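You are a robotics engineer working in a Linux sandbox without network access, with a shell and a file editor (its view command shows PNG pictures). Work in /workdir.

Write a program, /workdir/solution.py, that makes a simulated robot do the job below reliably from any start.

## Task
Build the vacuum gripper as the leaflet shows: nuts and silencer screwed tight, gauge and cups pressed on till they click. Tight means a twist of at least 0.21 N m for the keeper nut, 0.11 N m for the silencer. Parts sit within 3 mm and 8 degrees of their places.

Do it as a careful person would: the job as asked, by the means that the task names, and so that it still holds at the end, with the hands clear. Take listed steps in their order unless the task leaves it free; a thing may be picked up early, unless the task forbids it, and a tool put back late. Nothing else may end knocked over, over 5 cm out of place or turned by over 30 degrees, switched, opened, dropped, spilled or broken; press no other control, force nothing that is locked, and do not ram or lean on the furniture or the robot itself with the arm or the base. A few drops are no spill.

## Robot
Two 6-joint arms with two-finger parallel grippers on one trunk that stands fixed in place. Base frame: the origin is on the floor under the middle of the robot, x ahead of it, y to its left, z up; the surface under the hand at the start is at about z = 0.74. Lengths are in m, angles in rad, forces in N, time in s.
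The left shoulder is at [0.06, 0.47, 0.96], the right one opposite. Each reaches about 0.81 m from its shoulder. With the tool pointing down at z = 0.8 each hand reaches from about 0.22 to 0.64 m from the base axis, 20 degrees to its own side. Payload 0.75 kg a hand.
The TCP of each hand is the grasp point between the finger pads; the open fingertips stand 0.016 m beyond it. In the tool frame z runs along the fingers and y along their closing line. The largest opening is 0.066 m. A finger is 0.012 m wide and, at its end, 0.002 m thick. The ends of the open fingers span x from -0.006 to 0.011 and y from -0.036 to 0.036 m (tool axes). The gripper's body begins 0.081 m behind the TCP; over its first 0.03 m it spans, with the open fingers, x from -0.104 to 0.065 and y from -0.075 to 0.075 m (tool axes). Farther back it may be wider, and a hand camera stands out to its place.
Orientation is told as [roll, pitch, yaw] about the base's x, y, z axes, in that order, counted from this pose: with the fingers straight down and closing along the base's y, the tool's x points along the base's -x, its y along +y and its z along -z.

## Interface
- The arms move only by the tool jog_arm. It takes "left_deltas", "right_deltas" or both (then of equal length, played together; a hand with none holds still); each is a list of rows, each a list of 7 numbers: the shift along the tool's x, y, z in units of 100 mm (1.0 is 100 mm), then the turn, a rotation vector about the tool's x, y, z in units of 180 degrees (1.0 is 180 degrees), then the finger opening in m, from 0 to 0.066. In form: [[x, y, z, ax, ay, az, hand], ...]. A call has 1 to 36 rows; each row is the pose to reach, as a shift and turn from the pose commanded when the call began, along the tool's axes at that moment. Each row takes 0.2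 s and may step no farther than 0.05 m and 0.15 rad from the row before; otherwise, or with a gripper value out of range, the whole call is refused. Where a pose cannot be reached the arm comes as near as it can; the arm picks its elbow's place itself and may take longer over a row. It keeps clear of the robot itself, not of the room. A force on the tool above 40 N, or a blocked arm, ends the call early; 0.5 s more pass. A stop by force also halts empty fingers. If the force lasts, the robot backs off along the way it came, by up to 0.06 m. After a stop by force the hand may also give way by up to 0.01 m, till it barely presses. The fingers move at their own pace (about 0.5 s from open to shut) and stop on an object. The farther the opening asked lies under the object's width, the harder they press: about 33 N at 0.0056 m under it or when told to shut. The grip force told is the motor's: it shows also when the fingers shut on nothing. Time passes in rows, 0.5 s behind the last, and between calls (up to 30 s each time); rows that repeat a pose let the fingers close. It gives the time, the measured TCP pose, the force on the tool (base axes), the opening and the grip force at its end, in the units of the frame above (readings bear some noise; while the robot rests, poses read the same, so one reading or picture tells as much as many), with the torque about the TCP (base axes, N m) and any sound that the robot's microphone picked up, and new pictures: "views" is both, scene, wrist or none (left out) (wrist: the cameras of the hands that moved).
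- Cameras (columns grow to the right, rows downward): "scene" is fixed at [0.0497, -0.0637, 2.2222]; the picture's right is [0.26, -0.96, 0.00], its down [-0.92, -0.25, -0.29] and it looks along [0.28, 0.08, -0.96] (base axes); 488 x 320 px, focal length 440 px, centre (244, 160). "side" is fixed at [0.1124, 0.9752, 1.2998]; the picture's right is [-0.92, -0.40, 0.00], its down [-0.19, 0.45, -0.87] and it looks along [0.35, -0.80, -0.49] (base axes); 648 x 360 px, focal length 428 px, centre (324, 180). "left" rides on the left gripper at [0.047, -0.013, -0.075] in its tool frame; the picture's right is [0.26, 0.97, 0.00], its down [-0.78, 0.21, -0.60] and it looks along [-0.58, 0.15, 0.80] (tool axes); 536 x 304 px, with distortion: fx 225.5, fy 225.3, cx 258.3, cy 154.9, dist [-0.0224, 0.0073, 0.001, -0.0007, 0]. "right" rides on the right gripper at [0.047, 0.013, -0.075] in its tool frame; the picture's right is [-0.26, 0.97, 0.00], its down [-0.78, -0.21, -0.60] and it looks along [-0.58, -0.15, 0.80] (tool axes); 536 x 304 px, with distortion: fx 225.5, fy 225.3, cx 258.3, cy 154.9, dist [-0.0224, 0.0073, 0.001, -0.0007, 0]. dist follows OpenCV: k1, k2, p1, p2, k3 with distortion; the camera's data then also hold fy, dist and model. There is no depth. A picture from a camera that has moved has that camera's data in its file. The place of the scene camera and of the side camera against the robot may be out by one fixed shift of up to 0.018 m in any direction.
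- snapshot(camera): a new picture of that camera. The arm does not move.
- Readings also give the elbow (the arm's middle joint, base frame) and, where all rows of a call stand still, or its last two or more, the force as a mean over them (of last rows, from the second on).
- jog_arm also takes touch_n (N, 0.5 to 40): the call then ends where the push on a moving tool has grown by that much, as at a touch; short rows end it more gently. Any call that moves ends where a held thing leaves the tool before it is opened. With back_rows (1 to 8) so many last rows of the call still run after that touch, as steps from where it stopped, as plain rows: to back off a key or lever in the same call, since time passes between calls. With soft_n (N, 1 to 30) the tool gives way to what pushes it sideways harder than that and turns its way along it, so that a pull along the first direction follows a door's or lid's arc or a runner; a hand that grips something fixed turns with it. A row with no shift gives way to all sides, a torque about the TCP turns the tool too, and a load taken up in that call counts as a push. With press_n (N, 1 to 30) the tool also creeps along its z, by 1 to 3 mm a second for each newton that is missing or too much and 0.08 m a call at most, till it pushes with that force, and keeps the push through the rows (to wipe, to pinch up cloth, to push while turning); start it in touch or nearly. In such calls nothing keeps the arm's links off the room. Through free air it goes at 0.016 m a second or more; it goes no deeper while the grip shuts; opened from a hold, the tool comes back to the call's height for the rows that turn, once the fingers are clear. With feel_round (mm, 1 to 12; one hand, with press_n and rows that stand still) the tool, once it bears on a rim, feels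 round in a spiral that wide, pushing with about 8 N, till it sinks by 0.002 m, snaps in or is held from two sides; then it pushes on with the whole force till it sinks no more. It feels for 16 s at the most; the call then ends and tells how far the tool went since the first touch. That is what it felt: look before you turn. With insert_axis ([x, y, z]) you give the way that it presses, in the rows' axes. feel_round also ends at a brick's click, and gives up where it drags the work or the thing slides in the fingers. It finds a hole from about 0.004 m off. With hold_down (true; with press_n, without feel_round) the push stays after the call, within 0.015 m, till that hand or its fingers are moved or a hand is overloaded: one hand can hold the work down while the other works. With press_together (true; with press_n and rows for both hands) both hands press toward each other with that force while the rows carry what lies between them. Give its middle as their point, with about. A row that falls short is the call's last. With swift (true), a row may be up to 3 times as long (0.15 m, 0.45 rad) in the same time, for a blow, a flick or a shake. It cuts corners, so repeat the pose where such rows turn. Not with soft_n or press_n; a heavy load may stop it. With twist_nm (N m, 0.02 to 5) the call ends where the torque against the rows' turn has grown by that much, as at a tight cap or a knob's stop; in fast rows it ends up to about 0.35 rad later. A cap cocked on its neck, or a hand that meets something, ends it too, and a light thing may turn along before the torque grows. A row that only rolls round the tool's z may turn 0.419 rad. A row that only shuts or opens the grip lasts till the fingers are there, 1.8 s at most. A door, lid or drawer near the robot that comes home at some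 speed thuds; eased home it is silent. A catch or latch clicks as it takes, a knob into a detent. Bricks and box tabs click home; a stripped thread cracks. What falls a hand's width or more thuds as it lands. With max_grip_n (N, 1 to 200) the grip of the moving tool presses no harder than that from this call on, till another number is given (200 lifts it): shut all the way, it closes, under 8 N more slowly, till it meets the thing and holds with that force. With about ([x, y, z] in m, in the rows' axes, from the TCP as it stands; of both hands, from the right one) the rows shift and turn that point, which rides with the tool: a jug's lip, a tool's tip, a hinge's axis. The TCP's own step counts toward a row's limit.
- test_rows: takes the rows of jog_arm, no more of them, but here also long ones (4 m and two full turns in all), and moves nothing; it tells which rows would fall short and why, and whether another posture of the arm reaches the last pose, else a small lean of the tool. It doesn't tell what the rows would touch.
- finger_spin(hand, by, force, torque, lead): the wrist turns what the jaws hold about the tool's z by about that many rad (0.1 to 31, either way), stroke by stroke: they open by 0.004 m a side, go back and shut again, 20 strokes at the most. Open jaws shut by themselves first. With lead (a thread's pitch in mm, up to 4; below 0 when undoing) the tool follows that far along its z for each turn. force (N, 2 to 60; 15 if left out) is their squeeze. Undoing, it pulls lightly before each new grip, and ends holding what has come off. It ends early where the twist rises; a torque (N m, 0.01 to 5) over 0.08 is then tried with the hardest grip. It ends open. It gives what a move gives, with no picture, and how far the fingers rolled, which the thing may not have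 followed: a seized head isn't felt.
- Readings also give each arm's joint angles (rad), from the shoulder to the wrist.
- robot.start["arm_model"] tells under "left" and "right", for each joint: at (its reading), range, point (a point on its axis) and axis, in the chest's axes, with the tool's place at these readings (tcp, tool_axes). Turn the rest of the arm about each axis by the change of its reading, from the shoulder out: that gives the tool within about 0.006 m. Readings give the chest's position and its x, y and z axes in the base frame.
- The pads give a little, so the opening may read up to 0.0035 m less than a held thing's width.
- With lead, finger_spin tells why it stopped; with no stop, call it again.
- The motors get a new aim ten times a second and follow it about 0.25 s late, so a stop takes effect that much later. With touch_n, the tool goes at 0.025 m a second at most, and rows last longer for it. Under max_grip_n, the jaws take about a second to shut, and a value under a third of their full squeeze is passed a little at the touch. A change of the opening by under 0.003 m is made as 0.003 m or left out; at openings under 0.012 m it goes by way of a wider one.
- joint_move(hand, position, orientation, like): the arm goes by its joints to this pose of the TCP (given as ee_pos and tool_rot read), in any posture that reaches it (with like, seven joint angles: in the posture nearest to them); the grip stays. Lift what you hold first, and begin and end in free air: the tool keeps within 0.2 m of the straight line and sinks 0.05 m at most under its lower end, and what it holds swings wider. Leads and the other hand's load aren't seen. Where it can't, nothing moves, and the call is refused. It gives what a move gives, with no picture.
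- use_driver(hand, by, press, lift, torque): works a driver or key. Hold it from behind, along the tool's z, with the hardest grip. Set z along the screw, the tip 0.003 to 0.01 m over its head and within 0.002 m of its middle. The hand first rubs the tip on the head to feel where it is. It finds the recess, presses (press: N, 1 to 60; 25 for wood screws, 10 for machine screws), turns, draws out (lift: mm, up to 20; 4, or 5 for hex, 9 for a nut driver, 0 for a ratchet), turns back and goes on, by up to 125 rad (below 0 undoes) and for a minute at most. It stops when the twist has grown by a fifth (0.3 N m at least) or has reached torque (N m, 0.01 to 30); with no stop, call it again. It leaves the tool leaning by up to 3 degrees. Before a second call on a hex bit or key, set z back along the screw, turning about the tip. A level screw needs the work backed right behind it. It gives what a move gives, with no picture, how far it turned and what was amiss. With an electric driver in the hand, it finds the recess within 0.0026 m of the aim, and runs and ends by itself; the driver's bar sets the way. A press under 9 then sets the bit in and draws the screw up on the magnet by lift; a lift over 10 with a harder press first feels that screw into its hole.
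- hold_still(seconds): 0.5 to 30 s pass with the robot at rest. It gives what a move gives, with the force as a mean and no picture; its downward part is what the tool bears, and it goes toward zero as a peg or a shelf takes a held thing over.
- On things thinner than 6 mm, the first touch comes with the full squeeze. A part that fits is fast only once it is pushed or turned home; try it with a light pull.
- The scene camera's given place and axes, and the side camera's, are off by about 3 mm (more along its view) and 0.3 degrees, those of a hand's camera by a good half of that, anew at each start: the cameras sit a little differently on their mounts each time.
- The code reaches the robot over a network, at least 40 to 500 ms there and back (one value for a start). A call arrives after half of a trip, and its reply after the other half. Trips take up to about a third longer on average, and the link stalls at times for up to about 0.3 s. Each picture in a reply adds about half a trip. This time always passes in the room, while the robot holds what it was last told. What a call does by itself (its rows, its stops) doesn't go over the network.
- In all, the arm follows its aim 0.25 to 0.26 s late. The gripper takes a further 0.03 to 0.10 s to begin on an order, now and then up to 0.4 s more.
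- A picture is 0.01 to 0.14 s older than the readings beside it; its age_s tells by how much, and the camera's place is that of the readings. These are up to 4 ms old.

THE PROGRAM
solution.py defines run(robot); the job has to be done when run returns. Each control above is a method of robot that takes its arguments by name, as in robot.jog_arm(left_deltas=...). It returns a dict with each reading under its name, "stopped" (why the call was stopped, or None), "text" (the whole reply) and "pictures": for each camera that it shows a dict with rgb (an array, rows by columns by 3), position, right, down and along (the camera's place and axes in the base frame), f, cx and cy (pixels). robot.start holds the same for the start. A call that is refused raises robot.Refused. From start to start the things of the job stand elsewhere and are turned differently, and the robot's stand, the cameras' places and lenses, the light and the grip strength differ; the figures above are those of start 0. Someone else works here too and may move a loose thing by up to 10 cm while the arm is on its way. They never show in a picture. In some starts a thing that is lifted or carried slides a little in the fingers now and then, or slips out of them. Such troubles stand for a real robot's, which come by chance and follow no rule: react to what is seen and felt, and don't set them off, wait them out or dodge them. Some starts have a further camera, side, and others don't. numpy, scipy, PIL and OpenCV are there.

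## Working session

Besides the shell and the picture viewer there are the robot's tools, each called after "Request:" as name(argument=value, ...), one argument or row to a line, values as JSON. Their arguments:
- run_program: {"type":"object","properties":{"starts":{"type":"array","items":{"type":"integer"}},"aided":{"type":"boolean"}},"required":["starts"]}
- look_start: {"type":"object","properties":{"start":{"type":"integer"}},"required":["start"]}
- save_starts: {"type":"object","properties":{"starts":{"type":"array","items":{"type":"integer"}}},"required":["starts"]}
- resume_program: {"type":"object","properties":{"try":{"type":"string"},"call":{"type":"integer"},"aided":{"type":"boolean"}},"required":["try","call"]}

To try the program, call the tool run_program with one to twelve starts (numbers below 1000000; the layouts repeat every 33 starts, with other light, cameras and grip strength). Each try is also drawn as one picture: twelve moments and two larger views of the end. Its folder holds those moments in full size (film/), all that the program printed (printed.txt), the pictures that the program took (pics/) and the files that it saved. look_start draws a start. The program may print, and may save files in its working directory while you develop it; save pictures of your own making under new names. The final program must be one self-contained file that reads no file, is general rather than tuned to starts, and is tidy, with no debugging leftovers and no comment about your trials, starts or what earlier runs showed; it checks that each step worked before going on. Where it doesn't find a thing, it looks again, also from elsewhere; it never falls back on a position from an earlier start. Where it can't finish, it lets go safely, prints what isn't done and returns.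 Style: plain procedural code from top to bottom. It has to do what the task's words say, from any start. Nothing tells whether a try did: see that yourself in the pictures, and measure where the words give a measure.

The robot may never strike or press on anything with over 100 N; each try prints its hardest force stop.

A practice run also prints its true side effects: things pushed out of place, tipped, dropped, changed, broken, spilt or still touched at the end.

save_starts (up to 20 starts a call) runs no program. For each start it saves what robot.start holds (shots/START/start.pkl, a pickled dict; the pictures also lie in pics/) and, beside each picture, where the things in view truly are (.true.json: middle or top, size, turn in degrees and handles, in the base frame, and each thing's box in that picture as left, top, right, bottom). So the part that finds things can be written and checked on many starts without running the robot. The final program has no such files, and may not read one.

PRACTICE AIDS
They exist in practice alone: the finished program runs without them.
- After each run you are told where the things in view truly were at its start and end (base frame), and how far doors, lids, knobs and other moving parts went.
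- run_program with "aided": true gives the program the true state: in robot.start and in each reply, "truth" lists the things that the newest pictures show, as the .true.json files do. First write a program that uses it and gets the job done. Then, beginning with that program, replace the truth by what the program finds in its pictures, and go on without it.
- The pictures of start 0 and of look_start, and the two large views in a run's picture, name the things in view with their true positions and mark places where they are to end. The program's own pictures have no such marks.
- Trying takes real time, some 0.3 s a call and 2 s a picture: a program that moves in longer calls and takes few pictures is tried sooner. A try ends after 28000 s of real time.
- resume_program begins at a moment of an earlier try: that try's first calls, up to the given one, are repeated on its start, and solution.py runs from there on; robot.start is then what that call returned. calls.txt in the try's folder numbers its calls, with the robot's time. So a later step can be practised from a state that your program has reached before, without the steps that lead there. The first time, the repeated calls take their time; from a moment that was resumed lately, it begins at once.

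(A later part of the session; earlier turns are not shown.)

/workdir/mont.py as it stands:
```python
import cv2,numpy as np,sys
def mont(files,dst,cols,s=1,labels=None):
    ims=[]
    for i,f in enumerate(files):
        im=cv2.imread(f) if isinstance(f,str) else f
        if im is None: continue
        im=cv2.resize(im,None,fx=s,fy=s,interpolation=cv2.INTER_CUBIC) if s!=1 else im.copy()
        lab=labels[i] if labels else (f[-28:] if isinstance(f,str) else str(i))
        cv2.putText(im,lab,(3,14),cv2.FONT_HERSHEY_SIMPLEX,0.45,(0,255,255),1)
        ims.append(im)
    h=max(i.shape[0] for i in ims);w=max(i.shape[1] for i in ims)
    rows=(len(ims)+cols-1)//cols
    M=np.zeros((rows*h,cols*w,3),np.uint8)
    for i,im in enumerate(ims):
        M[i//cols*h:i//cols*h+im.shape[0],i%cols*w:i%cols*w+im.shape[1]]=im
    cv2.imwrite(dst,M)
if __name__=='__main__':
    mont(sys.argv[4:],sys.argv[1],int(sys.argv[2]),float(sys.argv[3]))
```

View /workdir/v/a.png

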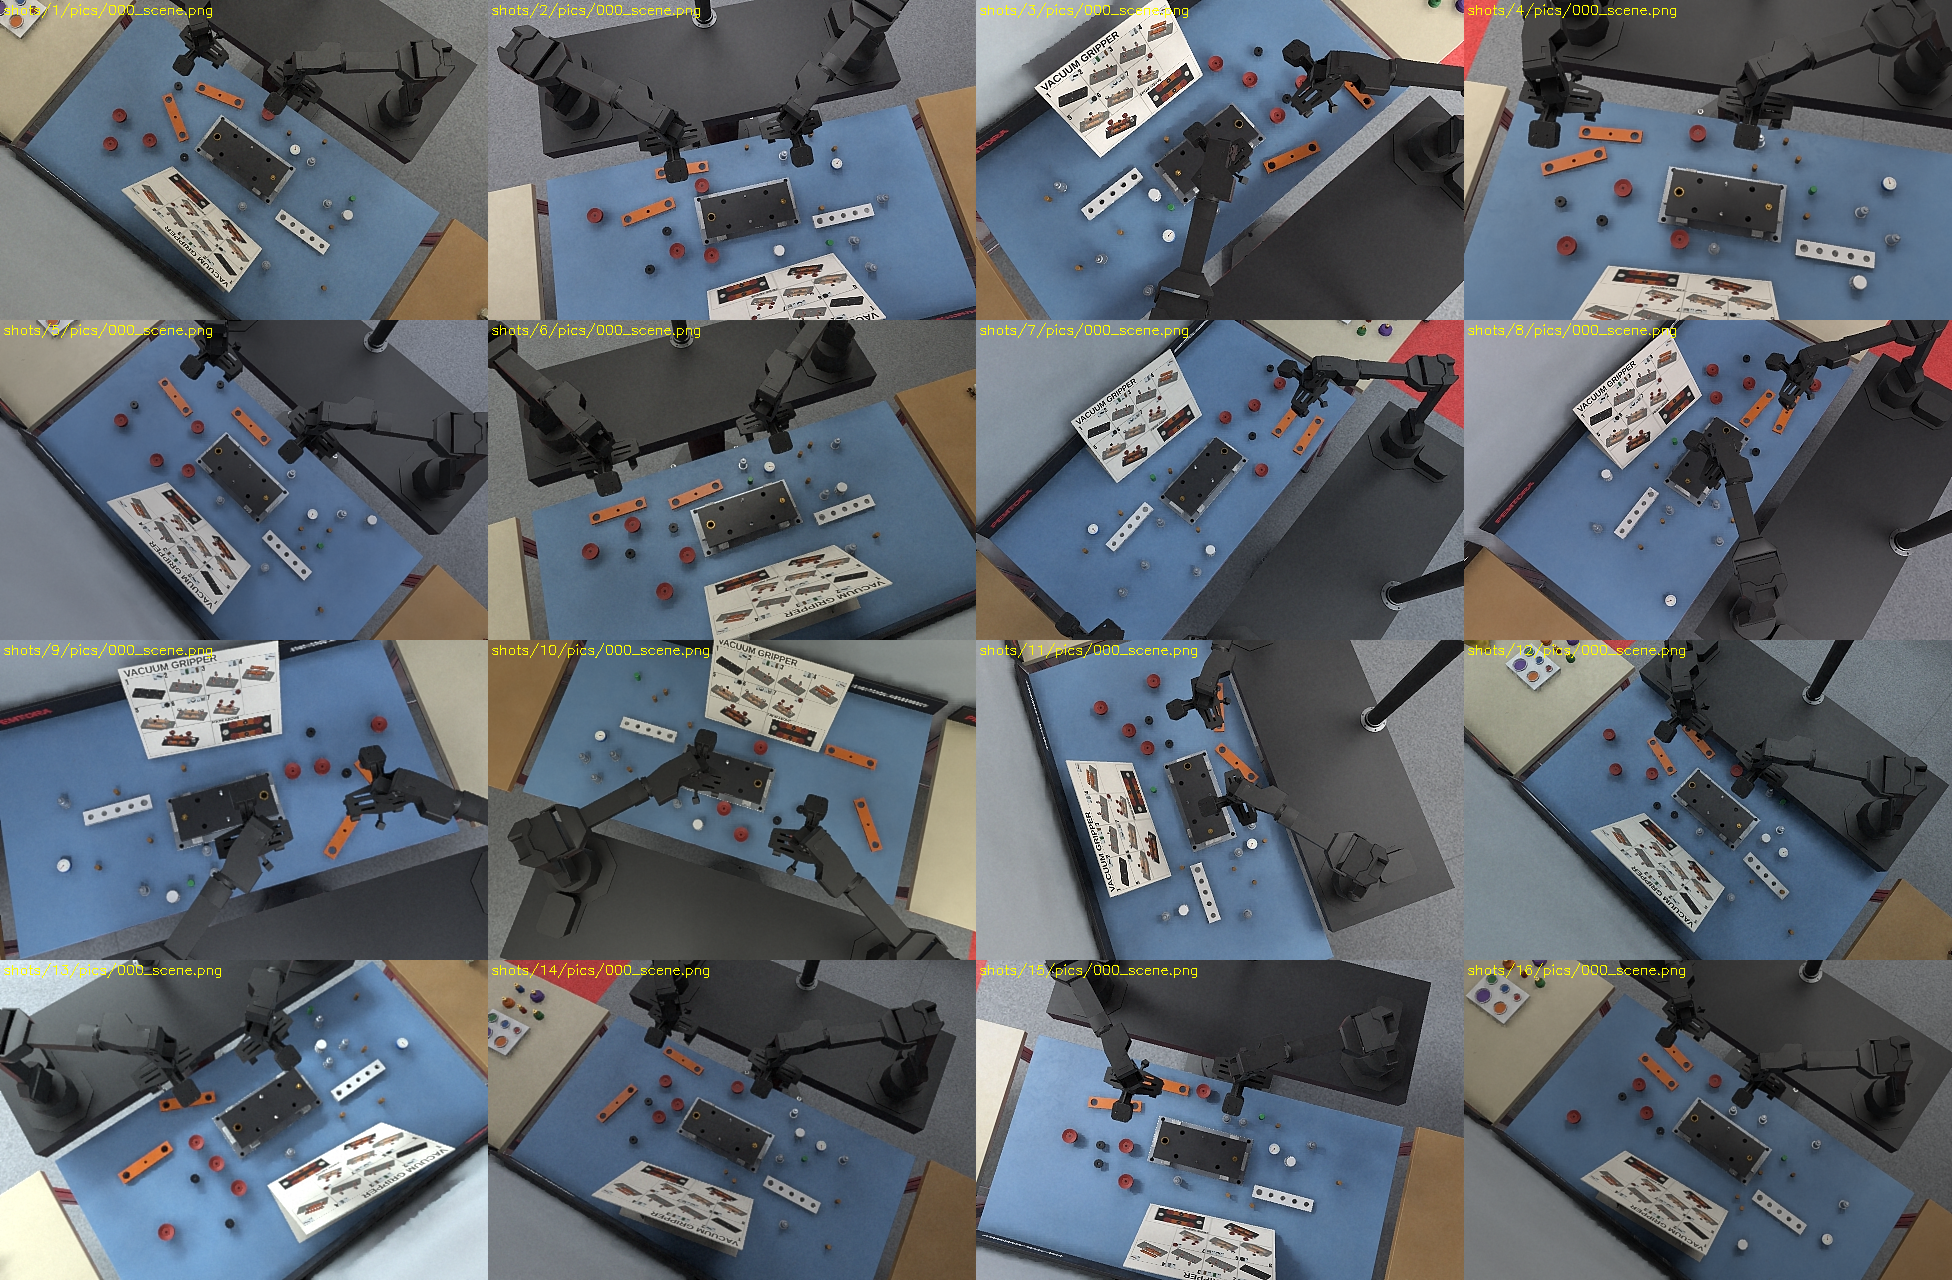

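View /workdir/v/b.png

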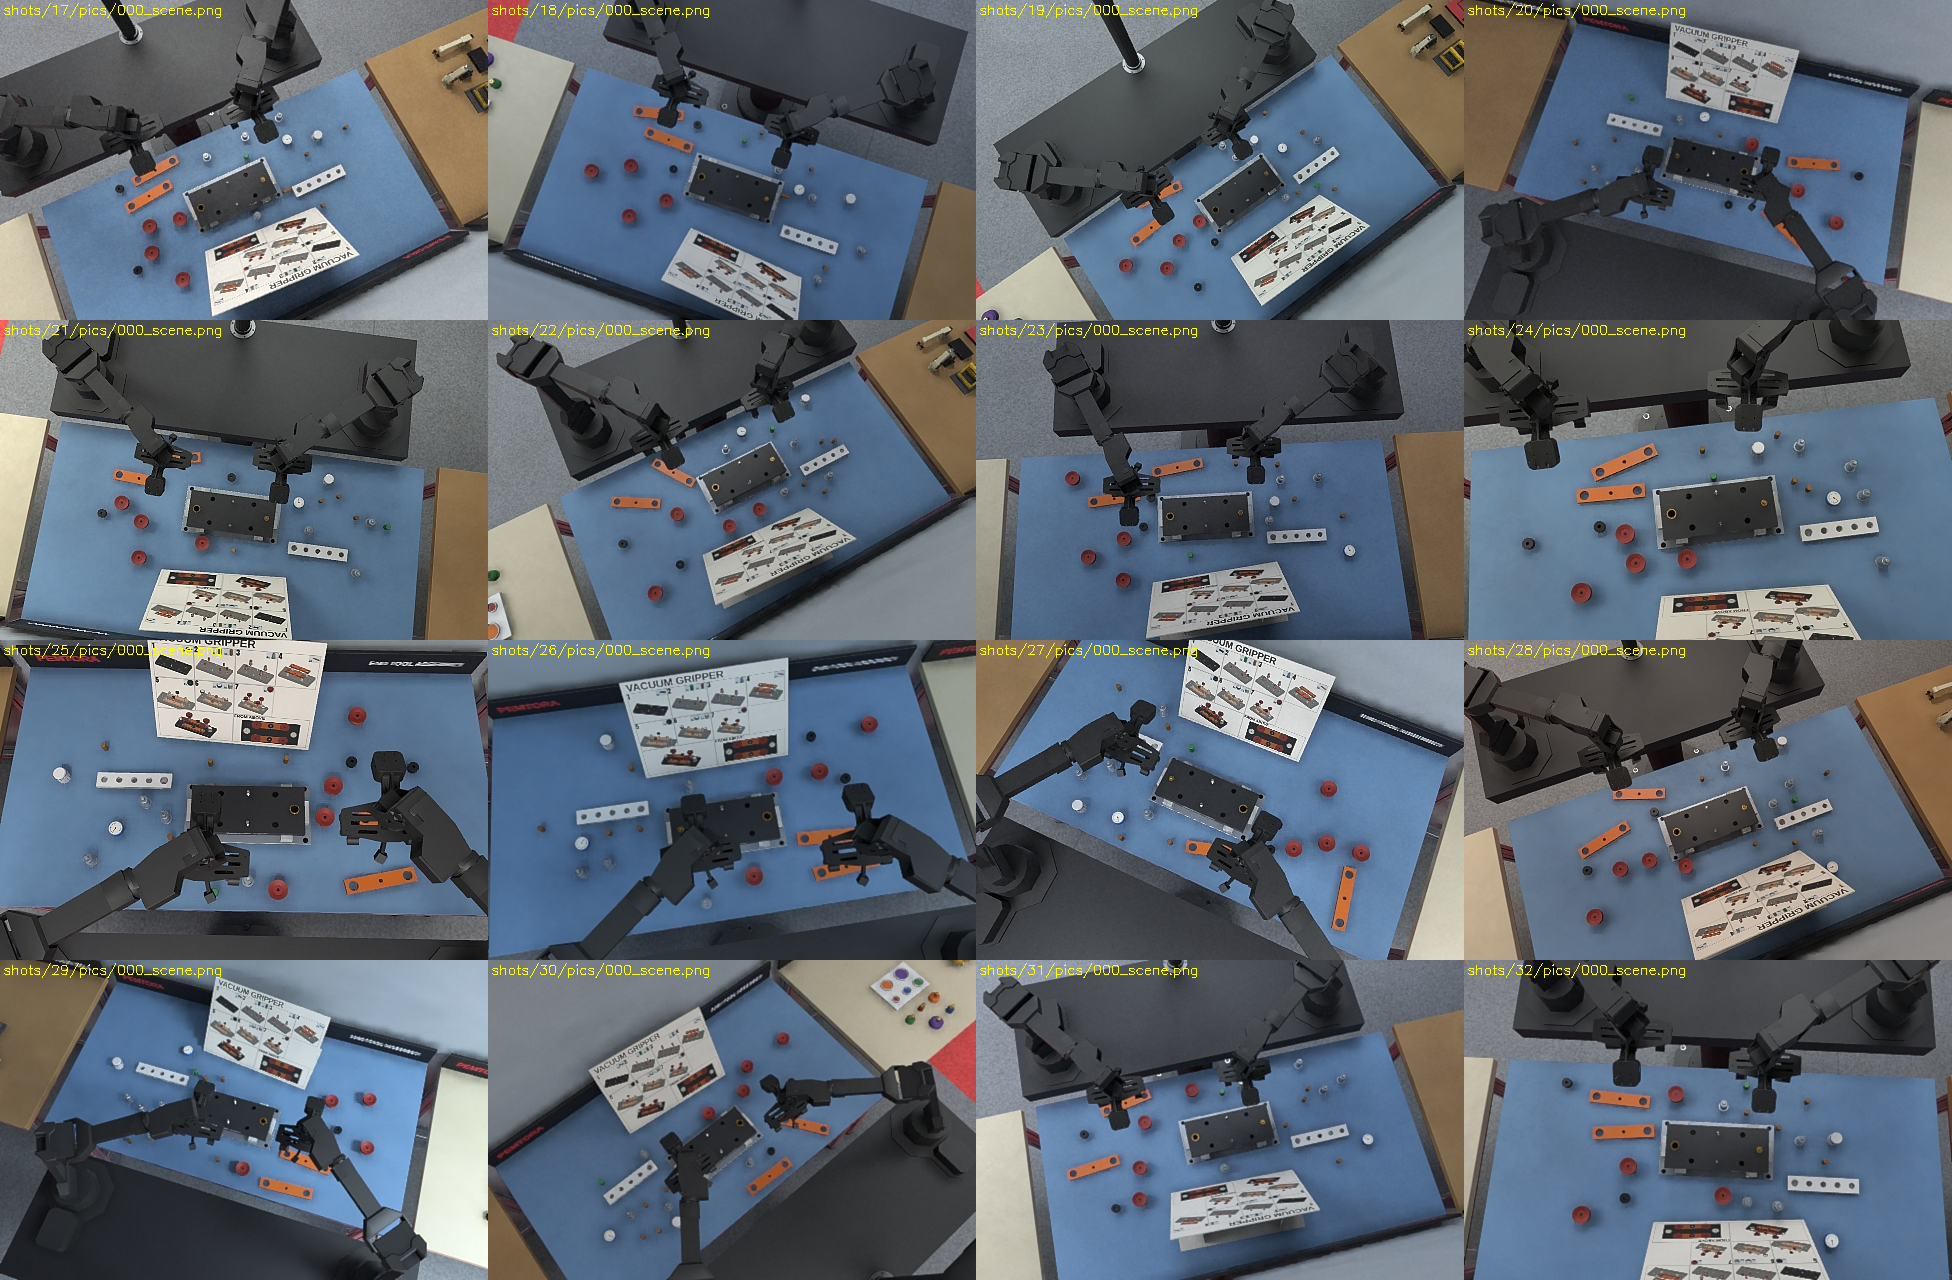

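```bash
cd /workdir; cat > geo.py <<'E'
import numpy as np,cv2,pickle,json
def load(s): return pickle.load(open(f'/workdir/shots/{s}/start.pkl','rb'))
def ray(p,u,v):
    x=np.array([[[u,v]]],float)
    K=np.array([[p['f'],0,p['cx']],[0,p.get('fy',p['f']),p['cy']],[0,0,1]])
    n=cv2.undistortPoints(x,K,np.array(p.get('dist',np.zeros(5)),float))[0,0]
    d=n[0]*np.array(p['right'])+n[1]*np.array(p['down'])+np.array(p['along'])
    return np.array(p['position']),d/np.linalg.norm(d)
def onz(p,u,v,z):
    o,d=ray(p,u,v);return o+d*(z-o[2])/d[2]
def tri(rs):
    A=np.zeros((3,3));b=np.zeros(3)
    for o,d in rs:
        M=np.eye(3)-np.outer(d,d);A+=M;b+=M@o
    return np.linalg.solve(A,b)
E
python3 - <<'E'
from geo import *
np.set_printoptions(precision=4,suppress=True)
s=load(0);P=s['pictures']
for a,b in [((497,35),(82,195)),((1008,133),(458,40)),((938,435),(634,353)),((492,342),(352,608)),((823,628),(846,370)),((703,543),(737,408))]:
    print(tri([ray(P['scene'],60+a[0]/4,a[1]/4),ray(P['side'],100+b[0]/3.5,50+b[1]/3.5)]))
for i in range(33):
    s=load(i)
    print(i,s['left_ee_pos'],s['right_ee_pos'],s['left_tool_rot'],s['arm_model']['left']['point'][1],s['chest position'],[ (c,round(p['f']),p['rgb'].shape[:2]) for c,p in s['pictures'].items()], s['pictures']['side']['position'].round(2))
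E
```

```text
[0.8436 0.3532 0.9996]
[ 0.8633 -0.066   0.9978]
[ 0.715  -0.0734  0.7353]
[0.6958 0.3475 0.7367]
[ 0.4934 -0.0194  0.7852]
[0.5343 0.0982 0.7993]
0 [0.3305, 0.1263, 1.0214] [0.3861, -0.1597, 0.9777] [0.011, 0.009, 0.0] [0.06, 0.47, 0.0] [0.0001, 0.0001, 0.9599] [('scene', 440, (320, 488)), ('right', 226, (304, 536)), ('left', 226, (304, 536)), ('side', 428, (360, 648))] [0.11 0.98 1.3 ]
1 [0.3039, 0.1818, 1.0866] [0.3401, -0.0977, 1.0066] [0.009, 0.007, -0.002] [0.06, 0.47, 0.0] [-0.0001, -0.0001, 0.9601] [('scene', 440, (320, 488)), ('right', 226, (304, 536)), ('left', 226, (304, 536)), ('side', 494, (360, 648))] [0.3  1.13 1.14]
2 [0.3296, 0.1286, 0.9998] [0.3195, -0.1532, 1.0518] [0.009, 0.009, -0.002] [0.06, 0.47, 0.0] [0.0, -0.0001, 0.9599] [('scene', 339, (320, 488)), ('right', 226, (304, 536)), ('left', 226, (304, 536)), ('side', 444, (360, 648))] [ 0.21 -0.95  1.11]
3 [0.3512, 0.0388, 0.9759] [0.3514, -0.226, 1.0446] [0.012, 0.009, 0.0] [0.06, 0.47, 0.0] [0.0, 0.0, 0.9601] [('scene', 395, (320, 488)), ('right', 226, (304, 536)), ('left', 226, (304, 536)), ('side', 405, (360, 648))] [ 0.14 -0.95  1.2 ]
4 [0.3517, 0.0395, 0.9991] [0.423, -0.3319, 1.0511] [0.011, 0.009, -0.002] [0.06, 0.47, 0.0] [0.0, 0.0001, 0.96] [('scene', 414, (320, 488)), ('right', 226, (304, 536)), ('left', 226, (304, 536)), ('side', 494, (360, 648))] [ 0.1  -1.26  1.3 ]
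5 [0.3368, 0.1095, 1.047] [0.3556, -0.2202, 1.0455] [0.012, 0.009, 0.0] [0.06, 0.47, 0.0] [0.0001, -0.0001, 0.9601] [('scene', 325, (320, 488)), ('right', 226, (304, 536)), ('left', 226, (304, 536)), ('side', 494, (360, 648))] [ 0.1  -0.88  1.25]
6 [0.3426, 0.0888, 0.977] [0.3434, -0.3068, 1.0279] [0.012, 0.007, -0.002] [0.06, 0.47, 0.0] [0.0001, -0.0, 0.96] [('scene', 350, (320, 488)), ('right', 226, (304, 536)), ('left', 226, (304, 536)), ('side', 494, (360, 648))] [ 0.1  -0.95  1.14]
7 [0.3612, 0.6697, 0.9646] [0.3495, -0.2304, 1.0853] [-0.021, 0.032, 0.0] [0.06, 0.47, 0.0] [-0.0001, 0.0001, 0.9599] [('scene', 440, (320, 488)), ('right', 226, (304, 536)), ('left', 226, (304, 536)), ('side', 494, (360, 648))] [ 0.01 -0.82  1.29]
8 [0.3615, 0.2116, 1.0364] [0.3264, -0.1376, 1.0064] [0.007, 0.007, 0.0] [0.06, 0.47, 0.0] [0.0001, 0.0001, 0.9599] [('scene', 415, (320, 488)), ('right', 226, (304, 536)), ('left', 226, (304, 536)), ('side', 423, (360, 648))] [0.24 1.04 1.09]
9 [0.3099, 0.1721, 1.0597] [0.3347, -0.116, 1.004] [0.009, 0.007, -0.002] [0.06, 0.47, 0.0] [-0.0001, 0.0001, 0.96] [('scene', 421, (320, 488)), ('right', 226, (304, 536)), ('left', 226, (304, 536)), ('side', 474, (360, 648))] [-0.04  1.07  1.26]
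10 [0.3777, 0.1805, 1.0125] [0.2735, -0.0972, 1.07] [0.009, 0.009, 0.0] [0.06, 0.47, 0.0] [-0.0001, 0.0, 0.9599] [('scene', 354, (320, 488)), ('right', 226, (304, 536)), ('left', 226, (304, 536)), ('side', 494, (360, 648))] [0.17 1.07 1.11]
11 [0.3273, 0.1354, 1.0347] [0.3218, -0.148, 1.0122] [0.011, 0.007, -0.002] [0.06, 0.47, 0.0] [-0.0001, -0.0001, 0.96] [('scene', 440, (320, 488)), ('right', 226, (304, 536)), ('left', 226, (304, 536)), ('side', 494, (360, 648))] [0.05 0.94 1.19]
12 [0.2824, 0.0671, 1.0448] [0.3105, -0.1713, 1.0602] [0.01, 0.003, 0.0] [0.06, 0.47, 0.0] [0.0003, -0.0002, 0.96] [('scene', 304, (320, 488)), ('right', 226, (304, 536)), ('left', 226, (304, 536)), ('side', 483, (360, 648))] [0.06 0.87 1.3 ]
13 [0.3476, 0.0684, 1.0196] [0.3144, -0.163, 1.0758] [0.012, 0.009, 0.0] [0.06, 0.47, 0.0] [-0.0, 0.0001, 0.96] [('scene', 362, (320, 488)), ('right', 226, (304, 536)), ('left', 226, (304, 536)), ('side', 436, (360, 648))] [0.04 0.92 1.33]
14 [0.3438, 0.0865, 1.0073] [0.3429, -0.2392, 1.0044] [0.011, 0.007, 0.002] [0.06, 0.47, 0.0] [-0.0002, 0.0, 0.9602] [('scene', 312, (320, 488)), ('right', 226, (304, 536)), ('left', 226, (304, 536)), ('side', 494, (360, 648))] [ 0.07 -0.89  1.07]
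15 [0.2811, 0.0713, 1.0588] [0.3697, -0.1959, 1.0225] [0.012, 0.005, 0.0] [0.06, 0.47, 0.0] [0.0001, 0.0, 0.96] [('scene', 440, (320, 488)), ('right', 226, (304, 536)), ('left', 226, (304, 536)), ('side', 494, (360, 648))] [0.05 1.21 1.25]
16 [0.3343, 0.118, 1.0199] [0.3206, -0.1511, 1.0319] [0.01, 0.007, 0.0] [0.06, 0.47, 0.0] [-0.0001, -0.0001, 0.9601] [('scene', 440, (320, 488)), ('right', 226, (304, 536)), ('left', 226, (304, 536)), ('side', 472, (360, 648))] [-0.07  0.9   1.33]
17 [0.3487, 0.2316, 1.0606] [0.2847, -0.0553, 1.0661] [0.009, 0.007, 0.0] [0.06, 0.47, 0.0] [-0.0001, -0.0, 0.9601] [('scene', 312, (320, 488)), ('right', 226, (304, 536)), ('left', 226, (304, 536)), ('side', 435, (360, 648))] [0.06 0.97 1.28]
18 [0.34, 0.098, 1.0232] [0.3566, -0.2185, 1.0671] [0.011, 0.009, 0.0] [0.06, 0.47, 0.0] [-0.0, 0.0001, 0.96] [('scene', 440, (320, 488)), ('right', 226, (304, 536)), ('left', 226, (304, 536)), ('side', 450, (360, 648))] [0.34 0.97 1.21]
19 [0.2775, 0.086, 1.0571] [0.295, -0.1955, 1.1004] [0.012, 0.005, -0.002] [0.06, 0.47, 0.0] [0.0002, -0.0, 0.9599] [('scene', 383, (320, 488)), ('right', 226, (304, 536)), ('left', 226, (304, 536)), ('side', 487, (360, 648))] [ 0.03 -0.88  1.24]
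20 [0.2637, 0.1214, 1.0893] [0.3763, -0.1809, 0.9986] [0.009, 0.005, 0.0] [0.06, 0.47, 0.0] [0.0001, 0.0, 0.96] [('scene', 440, (320, 488)), ('right', 226, (304, 536)), ('left', 226, (304, 536)), ('side', 494, (360, 648))] [0.03 1.23 1.28]
21 [0.3092, 0.1726, 1.0672] [0.3254, -0.1391, 1.016] [0.009, 0.009, -0.002] [0.06, 0.47, 0.0] [-0.0001, 0.0001, 0.9601] [('scene', 440, (320, 488)), ('right', 226, (304, 536)), ('left', 226, (304, 536)), ('side', 427, (360, 648))] [ 0.17 -0.82  1.24]
22 [0.3476, 0.0685, 1.0176] [0.3314, -0.2556, 1.0593] [0.01, 0.009, 0.0] [0.06, 0.47, 0.0] [-0.0001, -0.0003, 0.9599] [('scene', 306, (320, 488)), ('right', 226, (304, 536)), ('left', 226, (304, 536)), ('side', 451, (360, 648))] [0.14 0.77 1.28]
23 [0.3507, 0.0469, 1.0003] [0.443, -0.2855, 1.0125] [0.011, 0.009, -0.002] [0.06, 0.47, 0.0] [-0.0002, 0.0, 0.9602] [('scene', 440, (320, 488)), ('right', 226, (304, 536)), ('left', 226, (304, 536)), ('side', 481, (360, 648))] [ 0.32 -1.06  1.15]
24 [0.328, 0.1341, 1.0407] [0.3419, -0.2411, 1.0811] [0.009, 0.007, 0.002] [0.06, 0.47, 0.0] [-0.0001, 0.0, 0.96] [('scene', 438, (320, 488)), ('right', 226, (304, 536)), ('left', 226, (304, 536)), ('side', 494, (360, 648))] [-0.01  0.9   1.11]
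25 [0.2819, 0.0683, 1.045] [0.3498, -0.2289, 1.0837] [0.012, 0.005, -0.002] [0.06, 0.47, 0.0] [0.0001, -0.0001, 0.96] [('scene', 438, (320, 488)), ('right', 226, (304, 536)), ('left', 226, (304, 536)), ('side', 494, (360, 648))] [ 0.2  -1.23  1.22]
26 [0.3377, 0.1074, 1.0288] [0.3047, -0.1812, 1.0783] [0.011, 0.007, 0.0] [0.06, 0.47, 0.0] [0.0001, -0.0001, 0.96] [('scene', 433, (320, 488)), ('right', 226, (304, 536)), ('left', 226, (304, 536)), ('side', 494, (360, 648))] [0.04 1.26 1.4 ]
27 [0.4213, 0.2601, 1.0114] [0.2795, -0.0782, 1.0536] [0.007, 0.01, 0.002] [0.06, 0.47, 0.0] [0.0001, 0.0001, 0.9601] [('scene', 400, (320, 488)), ('right', 226, (304, 536)), ('left', 226, (304, 536)), ('side', 494, (360, 648))] [-0.    1.33  1.3 ]
28 [0.3705, 0.1946, 1.0347] [0.324, -0.144, 1.0516] [0.009, 0.008, 0.0] [0.06, 0.47, 0.0] [-0.0, 0.0, 0.9598] [('scene', 336, (320, 488)), ('right', 226, (304, 536)), ('left', 226, (304, 536)), ('side', 452, (360, 648))] [0.03 0.81 1.28]
29 [0.2638, 0.1222, 1.0961] [0.3136, -0.1652, 1.0822] [0.009, 0.005, 0.0] [0.06, 0.47, 0.0] [-0.0001, 0.0, 0.9601] [('scene', 440, (320, 488)), ('right', 226, (304, 536)), ('left', 226, (304, 536)), ('side', 494, (360, 648))] [0.07 1.06 1.14]
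30 [0.3684, 0.2522, 1.0401] [0.345, -0.0773, 0.9774] [0.007, 0.009, 0.0] [0.06, 0.47, 0.0] [0.0001, 0.0, 0.9599] [('scene', 440, (320, 488)), ('right', 226, (304, 536)), ('left', 226, (304, 536)), ('side', 494, (360, 648))] [-0.01  1.01  1.13]
31 [0.3364, 0.1102, 0.9771] [0.3417, -0.2418, 1.0573] [0.01, 0.009, 0.0] [0.06, 0.47, 0.0] [0.0001, -0.0001, 0.9601] [('scene', 440, (320, 488)), ('right', 226, (304, 536)), ('left', 226, (304, 536)), ('side', 421, (360, 648))] [0.19 0.92 1.33]
32 [0.3421, 0.0909, 1.0029] [0.3111, -0.1691, 1.08] [0.01, 0.009, -0.002] [0.06, 0.47, 0.0] [0.0002, -0.0001, 0.9599] [('scene', 387, (320, 488)), ('right', 226, (304, 536)), ('left', 226, (304, 536)), ('side', 494, (360, 648))] [ 0.07 -1.2   1.42]
```

```bash
cd /workdir; cat > solution.py <<'E'
import numpy as np, os, sys, time, pickle
from scipy.spatial.transform import Rotation as Rot
R0=np.diag([-1.,1,-1])
def rmat(rpy): return Rot.from_euler('xyz',rpy).as_matrix()@R0
def run(robot):
    print(os.getcwd(), os.listdir('.'), os.path.exists('/workdir/geo.py'), sys.version, os.cpu_count())
    print([a for a in dir(robot) if not a.startswith('_')])
    s=robot.start
    cmd={h:[np.array(s[h+'_ee_pos']),rmat(s[h+'_tool_rot'])] for h in ('left','right')}
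    def go(h,p,R,o=0.066,views=None,step=0.03,**kw):
        p0,Rc=cmd[h]
        d=Rc.T@(np.array(p)-p0); rv=Rot.from_matrix(Rc.T@R).as_rotvec()
        n=int(max(1,np.ceil(np.linalg.norm(d)/step),np.ceil(np.linalg.norm(rv)/0.12)))
        rows=[[*(d*k/n*10),*(rv*k/n/np.pi),o] for k in range(1,n+1)]
        rows+=[rows[-1]]*2
        rows=[[float(x) for x in r] for r in rows]
        if views: kw['views']=views
        t=time.time()
        r=robot.jog_arm(**{h+'_deltas':rows},**kw)
        cmd[h]=[np.array(p,float),R]
        print('GO',h,p,n,'real',time.time()-t);print(r['text']); print({k:v for k,v in r.items() if k not in('text','pictures','truth')})
        return r
    R=rmat([0,-0.75,0])
    for p in [(0.62,0.26,0.95),(0.66,0.26,0.92),(0.66,0.16,0.92),(0.66,0.06,0.92),(0.63,0.06,0.85),(0.63,0.16,0.85),(0.63,0.26,0.85)]:
        r=go('left',p,R,views='wrist')
    if 'truth' in r: print(r['truth'])
    r=robot.snapshot(camera='scene'); print(r['text'], r.keys())
    if 'truth' in r: print(r['truth'])
E
```

```text
(no output)
```

Request:
run_program(
  starts=[0],
  aided=true,
)

```text
start 0: the program ran to its end; ended at 16 s after 8 calls; force stops 0; side effects: none; picture: runs/003_start0/film.png
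truly, at the start (base frame, m): bronze filter middle [0.628, 0.326, 0.755], turned 137.0 degrees; cup stem middle [0.276, 0.515, 0.765], turned -95.0 degrees; bronze filter middle [0.464, 0.302, 0.755], turned -126.0 degrees; cup stem middle [0.57, 0.592, 0.765], turned 141.0 degrees; bronze filter middle [0.332, 0.14, 0.755], turned -10.0 degrees; cup stem middle [0.392, 0.415, 0.765], turned -36.0 degrees; bronze filter middle [0.456, 0.509, 0.755], turned -3.0 degrees; cup stem middle [0.319, 0.08, 0.765], turned 104.0 degrees; keeper bar middle [0.418, -0.158, 0.745], turned 83.0 degrees; keeper bar middle [0.315, -0.249, 0.745], turned 85.0 degrees; ejector cartridge middle [0.497, 0.405, 0.756], turned 8.0 degrees; bellows cup middle [0.6, 0.092, 0.758], turned -62.0 degrees; bellows cup middle [0.667, -0.318, 0.758], turned 82.0 degrees; bellows cup middle [0.38, -0.397, 0.758], turned 1.0 degrees; bellows cup middle [0.527, -0.261, 0.758], turned -42.0 degrees; keeper nut middle [0.508, -0.102, 0.75], turned 4.0 degrees
truly, at the end (base frame, m): bronze filter middle [0.628, 0.326, 0.755], turned 137.0 degrees; cup stem middle [0.276, 0.515, 0.765], turned -95.0 degrees; bronze filter middle [0.464, 0.302, 0.755], turned -126.0 degrees; cup stem middle [0.57, 0.592, 0.765], turned 141.0 degrees; bronze filter middle [0.332, 0.14, 0.755], turned -10.0 degrees; cup stem middle [0.392, 0.415, 0.765], turned -36.0 degrees; bronze filter middle [0.456, 0.509, 0.755], turned -3.0 degrees; cup stem middle [0.319, 0.08, 0.765], turned 104.0 degrees; keeper bar middle [0.418, -0.158, 0.745], turned 83.0 degrees; keeper bar middle [0.315, -0.249, 0.745], turned 85.0 degrees; ejector cartridge middle [0.497, 0.405, 0.756], turned 8.0 degrees; bellows cup middle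 [0.6, 0.092, 0.758], turned -62.0 degrees; bellows cup middle [0.667, -0.318, 0.758], turned 82.0 degrees; bellows cup middle [0.38, -0.397, 0.758], turned 1.0 degrees; bellows cup middle [0.527, -0.261, 0.758], turned -42.0 degrees; keeper nut middle [0.508, -0.102, 0.75], turned 4.0 degrees
 -42.0, 'tilt': 0, 'foot_top_z': [0.74, 0.776]}, {'name': 'keeper nut', 'centre': [0.508, -0.102, 0.75], 'size': [0.03, 0.03, 0.021], 'yaw': 4.0, 'tilt': 0, 'foot_top_z': [0.74, 0.761]}]
taken dict_keys(['stopped', 'text', 'taken', 'truth', 'pictures'])
[{'name': 'bronze filter', 'centre': [0.628, 0.326, 0.755], 'size': [0.014, 0.014, 0.03], 'yaw': 137.0, 'tilt': 0, 'foot_top_z': [0.74, 0.77]}, {'name': 'cup stem', 'centre': [0.276, 0.515, 0.765], 'size': [0.03, 0.03, 0.05], 'yaw': -95.0, 'tilt': 0, 'foot_top_z': [0.74, 0.79]}, {'name': 'bronze filter', 'centre': [0.464, 0.302, 0.755], 'size': [0.014, 0.014, 0.03], 'yaw': -126.0, 'tilt': 0, 'foot_top_z': [0.74, 0.77]}, {'name': 'cup stem', 'centre': [0.57, 0.592, 0.765], 'size': [0.03, 0.03, 0.05], 'yaw': 141.0, 'tilt': 0, 'foot_top_z': [0.74, 0.79]}, {'name': 'bronze filter', 'centre': [0.332, 0.14, 0.755], 'size': [0.014, 0.014, 0.03], 'yaw': -10.0, 'tilt': 0, 'foot_top_z': [0.74, 0.77]}, {'name': 'cup stem', 'centre': [0.392, 0.415, 0.765], 'size': [0.03, 0.03, 0.05], 'yaw': -36.0, 'tilt': 0, 'foot_top_z': [0.74, 0.79]}, {'name': 'bronze filter', 'centre': [0.456, 0.509, 0.755], 'size': [0.014, 0.014, 0.03], 'yaw': -3.0, 'tilt': 0, 'foot_top_z': [0.74, 0.77]}, {'name': 'cup stem', 'centre': [0.319, 0.08, 0.765], 'size': [0.03, 0.03, 0.05], 'yaw': 104.0, 'tilt': 0, 'foot_top_z': [0.74, 0.79]}, {'name': 'keeper bar', 'centre': [0.418, -0.158, 0.745], 'size': [0.18, 0.036, 0.01], 'yaw': 83.0, 'tilt': 0, 'foot_top_z': [0.74, 0.75]},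 {'name': 'keeper bar', 'centre': [0.315, -0.249, 0.745], 'size': [0.18, 0.036, 0.01], 'yaw': 85.0, 'tilt': 0, 'foot_top_z': [0.74, 0.75]}, {'name': 'ejector cartridge', 'centre': [0.497, 0.405, 0.756], 'size': [0.018, 0.018, 0.032], 'yaw': 8.0, 'tilt': 0, 'foot_top_z': [0.74, 0.772]}, {'name': 'bellows cup', 'centre': [0.6, 0.092, 0.758], 'size': [0.048, 0.048, 0.036], 'yaw': -62.0, 'tilt': 0, 'foot_top_z': [0.74, 0.776]}, {'name': 'bellows cup', 'centre': [0.667, -0.318, 0.758], 'size': [0.048, 0.048, 0.036], 'yaw': 82.0, 'tilt': 0, 'foot_top_z': [0.74, 0.776]}, {'name': 'bellows cup', 'centre': [0.38, -0.397, 0.758], 'size': [0.048, 0.048, 0.036], 'yaw': 1.0, 'tilt': 0, 'foot_top_z': [0.74, 0.776]}, {'name': 'bellows cup', 'centre': [0.527, -0.261, 0.758], 'size': [0.048, 0.048, 0.036], 'yaw': -42.0, 'tilt': 0, 'foot_top_z': [0.74, 0.776]}, {'name': 'keeper nut', 'centre': [0.508, -0.102, 0.75], 'size': [0.03, 0.03, 0.021], 'yaw': 4.0, 'tilt': 0, 'foot_top_z': [0.74, 0.761]}]
```

```bash
cd /workdir; ls -R runs/003_start0; cat runs/003_start0/calls.txt | cut -c1-300; head -c 5000 runs/003_start0/printed.txt; python3 mont.py v/a.png 2 1.8 runs/003_start0/pics/00[2-7]_left.png
```

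```text
runs/003_start0:
calls.txt
film
film.png
pics
printed.txt
solution.py

runs/003_start0/film:
00_0s.png
01_0s.png
02_5s.png
03_5s.png
04_5s.png
05_11s.png
06_11s.png
07_16s.png
08_16s.png
09_16s.png
10_16s.png
11_16s.png

runs/003_start0/pics:
000_left.json
000_left.png
000_right.json
000_right.png
000_scene.json
000_scene.png
000_side.json
000_side.png
001_left.json
001_left.png
002_left.json
002_left.png
004_left.json
004_left.png
005_left.json
005_left.png
006_left.json
006_left.png
008_left.json
008_left.png
009_left.json
009_left.png
010_scene.json
010_scene.png
1 3.4 s jog_arm
2 5.2 s jog_arm
3 7.4 s jog_arm
4 9.0 s jog_arm
5 11.1 s jog_arm
6 13.3 s jog_arm
7 15.5 s jog_arm
8 15.9 s snapshot
/workdir/runs/003_start0 ['.link', 'solution.py', 'printed.txt', 'pics'] True 3.13.15 (main, Aug  5 2026, 12:25:43) [GCC 15.3.0] 2
['Refused', 'start']
GO left (0.62, 0.26, 0.95) 11 real 3.9436581134796143
time_s: 3.4
left_ee_pos: [0.6155, 0.2593, 0.9506]
left_tool_rot: [-0.012, -0.74, 0.005]
left_force: [-8.6, 3.4, 0.4]
left_mean force: [-8.1, 4.19, 0.01]
left_ft_torque: [0.11, 0.18, 0.14]
left_opening: 0.0661
left_grasp_force: 0.0
left_joint angles: [0.461, 0.466, 0.0, 1.456, -0.543, 0.602, 0.817]
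left_elbow: [0.2278, 0.3859, 1.2011]
right_ee_pos: [0.3861, -0.1598, 0.9779]
right_tool_rot: [-0.007, 0.008, 0.0]
right_force: [-1.0, -0.6, -0.2]
right_mean force: [-0.93, -0.47, -0.85]
right_ft_torque: [0.11, -0.13, -0.03]
right_opening: 0.0661
right_grasp_force: 0.1
right_joint angles: [0.759, 0.339, 0.0, 1.384, 0.002, 1.431, 0.759]
right_elbow: [0.1733, -0.3631, 1.2231]
left joints allow a turn about the tool's z of: [3.84, -2.094]
chest position: [0.0001, 0.0001, 0.9599]
chest axes: [[1.0, 0.0, 0.0], [0.0, 1.0, 0.0], [0.0, 0.0, 1.0]]
{'stopped': None, 'time_s': 3.4, 'left_ee_pos': [0.6155, 0.2593, 0.9506], 'left_tool_rot': [-0.012, -0.74, 0.005], 'left_force': [-8.6, 3.4, 0.4], 'left_mean force': [-8.1, 4.19, 0.01], 'left_ft_torque': [0.11, 0.18, 0.14], 'left_opening': 0.0661, 'left_grasp_force': 0.0, 'left_joint angles': [0.461, 0.466, 0.0, 1.456, -0.543, 0.602, 0.817], 'left_elbow': [0.2278, 0.3859, 1.2011], 'right_ee_pos': [0.3861, -0.1598, 0.9779], 'right_tool_rot': [-0.007, 0.008, 0.0], 'right_force': [-1.0, -0.6, -0.2], 'right_mean force': [-0.93, -0.47, -0.85], 'right_ft_torque': [0.11, -0.13, -0.03], 'right_opening': 0.0661, 'right_grasp_force': 0.1, 'right_joint angles': [0.759, 0.339, 0.0, 1.384, 0.002, 1.431, 0.759], 'right_elbow': [0.1733, -0.3631, 1.2231], "left joints allow a turn about the tool's z of": [3.84, -2.094], 'chest position': [0.0001, 0.0001, 0.9599], 'chest axes': [[1.0, 0.0, 0.0], [0.0, 1.0, 0.0], [0.0, 0.0, 1.0]]}
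GO left (0.66, 0.26, 0.92) 2 real 2.477536678314209
time_s: 5.2
left_ee_pos: [0.6567, 0.2595, 0.9203]
left_tool_rot: [-0.012, -0.742, 0.009]
left_force: [-9.1, 2.6, -0.4]
left_mean force: [-9.33, 3.58, 0.46]
left_ft_torque: [0.19, 0.19, 0.13]
left_opening: 0.0661
left_grasp_force: 0.1
left_joint angles: [0.426, 0.627, 0.0, 1.285, -0.508, 0.593, 0.759]
left_elbow: [0.2639, 0.377, 1.1679]
right_ee_pos: [0.3861, -0.1599, 0.9779]
right_tool_rot: [-0.007, 0.008, 0.0]
right_force: [-1.0, 0.0, -1.1]
right_mean force: [-0.76, -0.54, -0.48]
right_ft_torque: [0.09, -0.06, -0.02]
right_opening: 0.0661
right_grasp_force: 0.1
right_joint angles: [0.759, 0.339, 0.0, 1.384, 0.002, 1.431, 0.759]
right_elbow: [0.1733, -0.3631, 1.2231]
left joints allow a turn about the tool's z of: [3.84, -2.269]
chest position: [0.0001, 0.0001, 0.9599]
chest axes: [[1.0, 0.0, 0.0], [0.0, 1.0, 0.0], [0.0, 0.0, 1.0]]
{'stopped': None, 'time_s': 5.2, 'left_ee_pos': [0.6567, 0.2595, 0.9203], 'left_tool_rot': [-0.012, -0.742, 0.009], 'left_force': [-9.1, 2.6, -0.4], 'left_mean force': [-9.33, 3.58, 0.46], 'left_ft_torque': [0.19, 0.19, 0.13], 'left_opening': 0.0661, 'left_grasp_force': 0.1, 'left_joint angles': [0.426, 0.627, 0.0, 1.285, -0.508, 0.593, 0.759], 'left_elbow': [0.2639, 0.377, 1.1679], 'right_ee_pos': [0.3861, -0.1599, 0.9779], 'right_tool_rot': [-0.007, 0.008, 0.0], 'right_force': [-1.0, 0.0, -1.1], 'right_mean force': [-0.76, -0.54, -0.48], 'right_ft_torque': [0.09, -0.06, -0.02], 'right_opening': 0.0661, 'right_grasp_force': 0.1, 'right_joint angles': [0.759, 0.339, 0.0, 1.384, 0.002, 1.431, 0.759], 'right_elbow': [0.1733, -0.3631, 1.2231], "left joints allow a turn about the tool's z of": [3.84, -2.269], 'chest position': [0.0001, 0.0001, 0.9599], 'chest axes': [[1.0, 0.0, 0.0], [0.0, 1.0, 0.0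], [0.0, 0.0, 1.0]]}
GO left (0.66, 0.16, 0.92) 4 real 2.463449239730835
time_s: 7.4
left_ee_pos: [0.6591, 0.1602, 0.922]
left_tool_rot: [-0.013, -0.747, 0.005]
left_force: [-9.6, 7.2, -0.4]
left_mean force: [-11.73, 8.1, -0.33]
left_ft_torque: [-0.07, -0.1, -0.09]
left_opening: 0.0661
left_grasp_force: 0.1
left_joint angles: [0.586, 0.826, 0.0, 0.916, -0.531, 0.815, 0.838]
left_elbow: [0.277, 0.3259, 1.1201]
right_ee_pos: [0.3862, -0.1599, 0.978]
right_tool_rot: [-0.007, 0.008, 0.0]
right_force: [-0.2, -0.7, -0.4]
right_mean force: [-0.49, -0.42, -0.51]
right_ft_torque: [0.06, -0.06, -0.01]
right_opening: 0.0661
right_grasp_force: 0.0
right_joint angles: [0.759, 0.339, 0.0, 1.384, 0.002, 1.431, 0.759]
right_elbow: [0.1733, -0.3631, 1.2231]
left joints allow a turn about the tool's z of: [3.84, -2.094]
chest position: [0.0001, 0.0001, 0.9599]
chest axes: [[1.0, 0.0, 0.0], [0.0, 1.0, 0.0], [0.0, 0.0, 1.0]]
{'stopped': None, 'time_s': 7.4, 'left_ee_pos': [0.6591, 0.1602, 0.922], 'left_tool_rot': [-0.013, -0.747, 0.005], 'left_force': [-9.6, 7.2, -0.4], 'left_mean force': [-11.73, 8.1, -0.33], 'left_ft_torque': [-0.07, -0.1, -0.09], 'left_opening': 0.0661, 'left_grasp_force': 0.1, 'left_joint angles': [0.
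```

View /workdir/runs/003_start0/film.png

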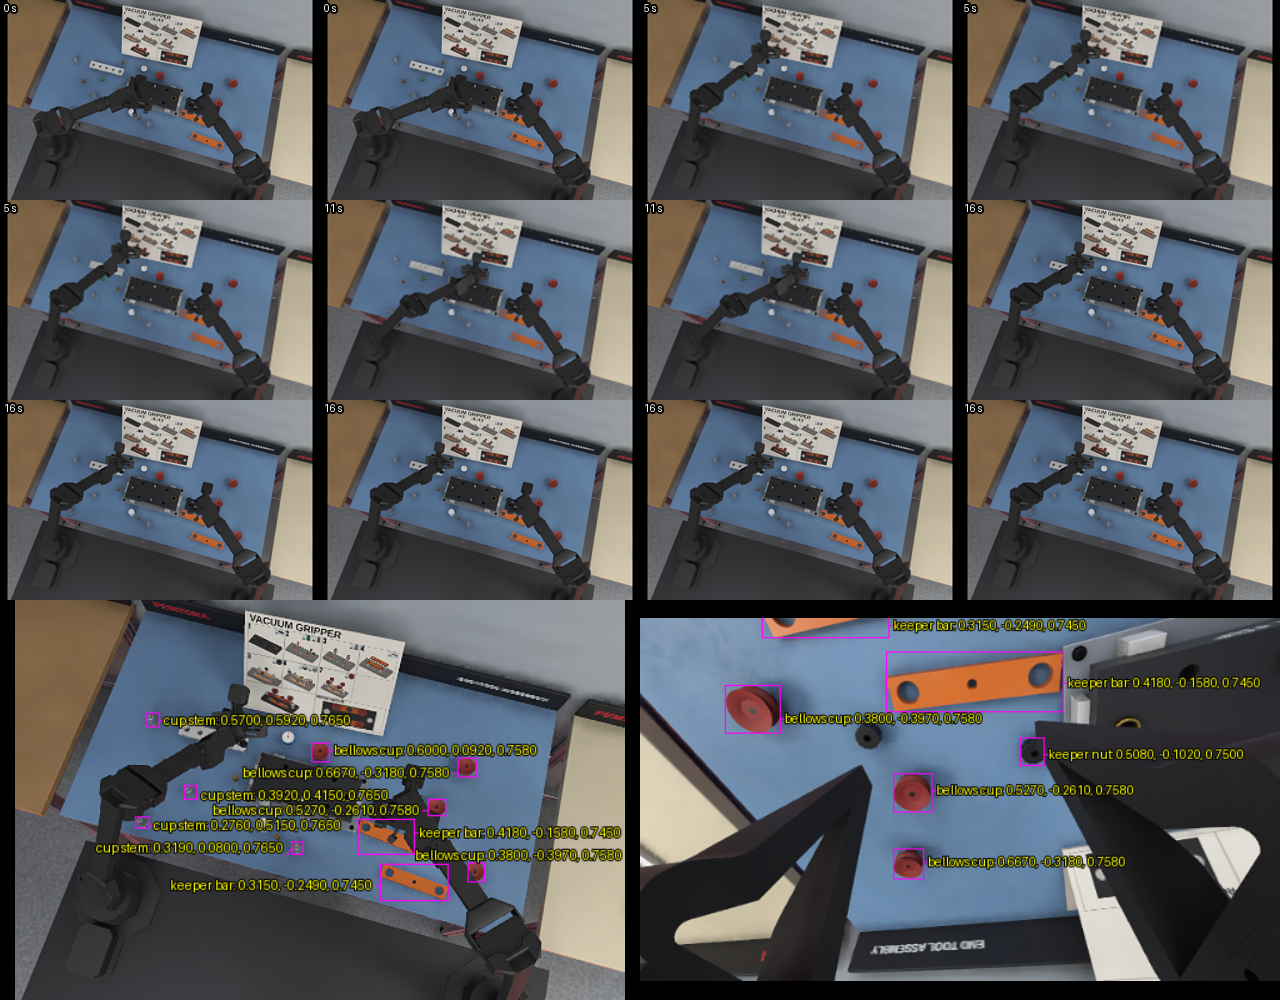

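```bash
cd /workdir; python3 - <<'E'
from mont import *
import glob
fs=sorted(glob.glob('runs/003_start0/pics/00[1-9]_left.png'))
ims=[cv2.rotate(cv2.imread(f),cv2.ROTATE_180) for f in fs]
mont(ims[1:4],'v/a.png',1,2.2)
mont(ims[4:],'v/b.png',1,2.2)
E
```

```text
(no output)
```

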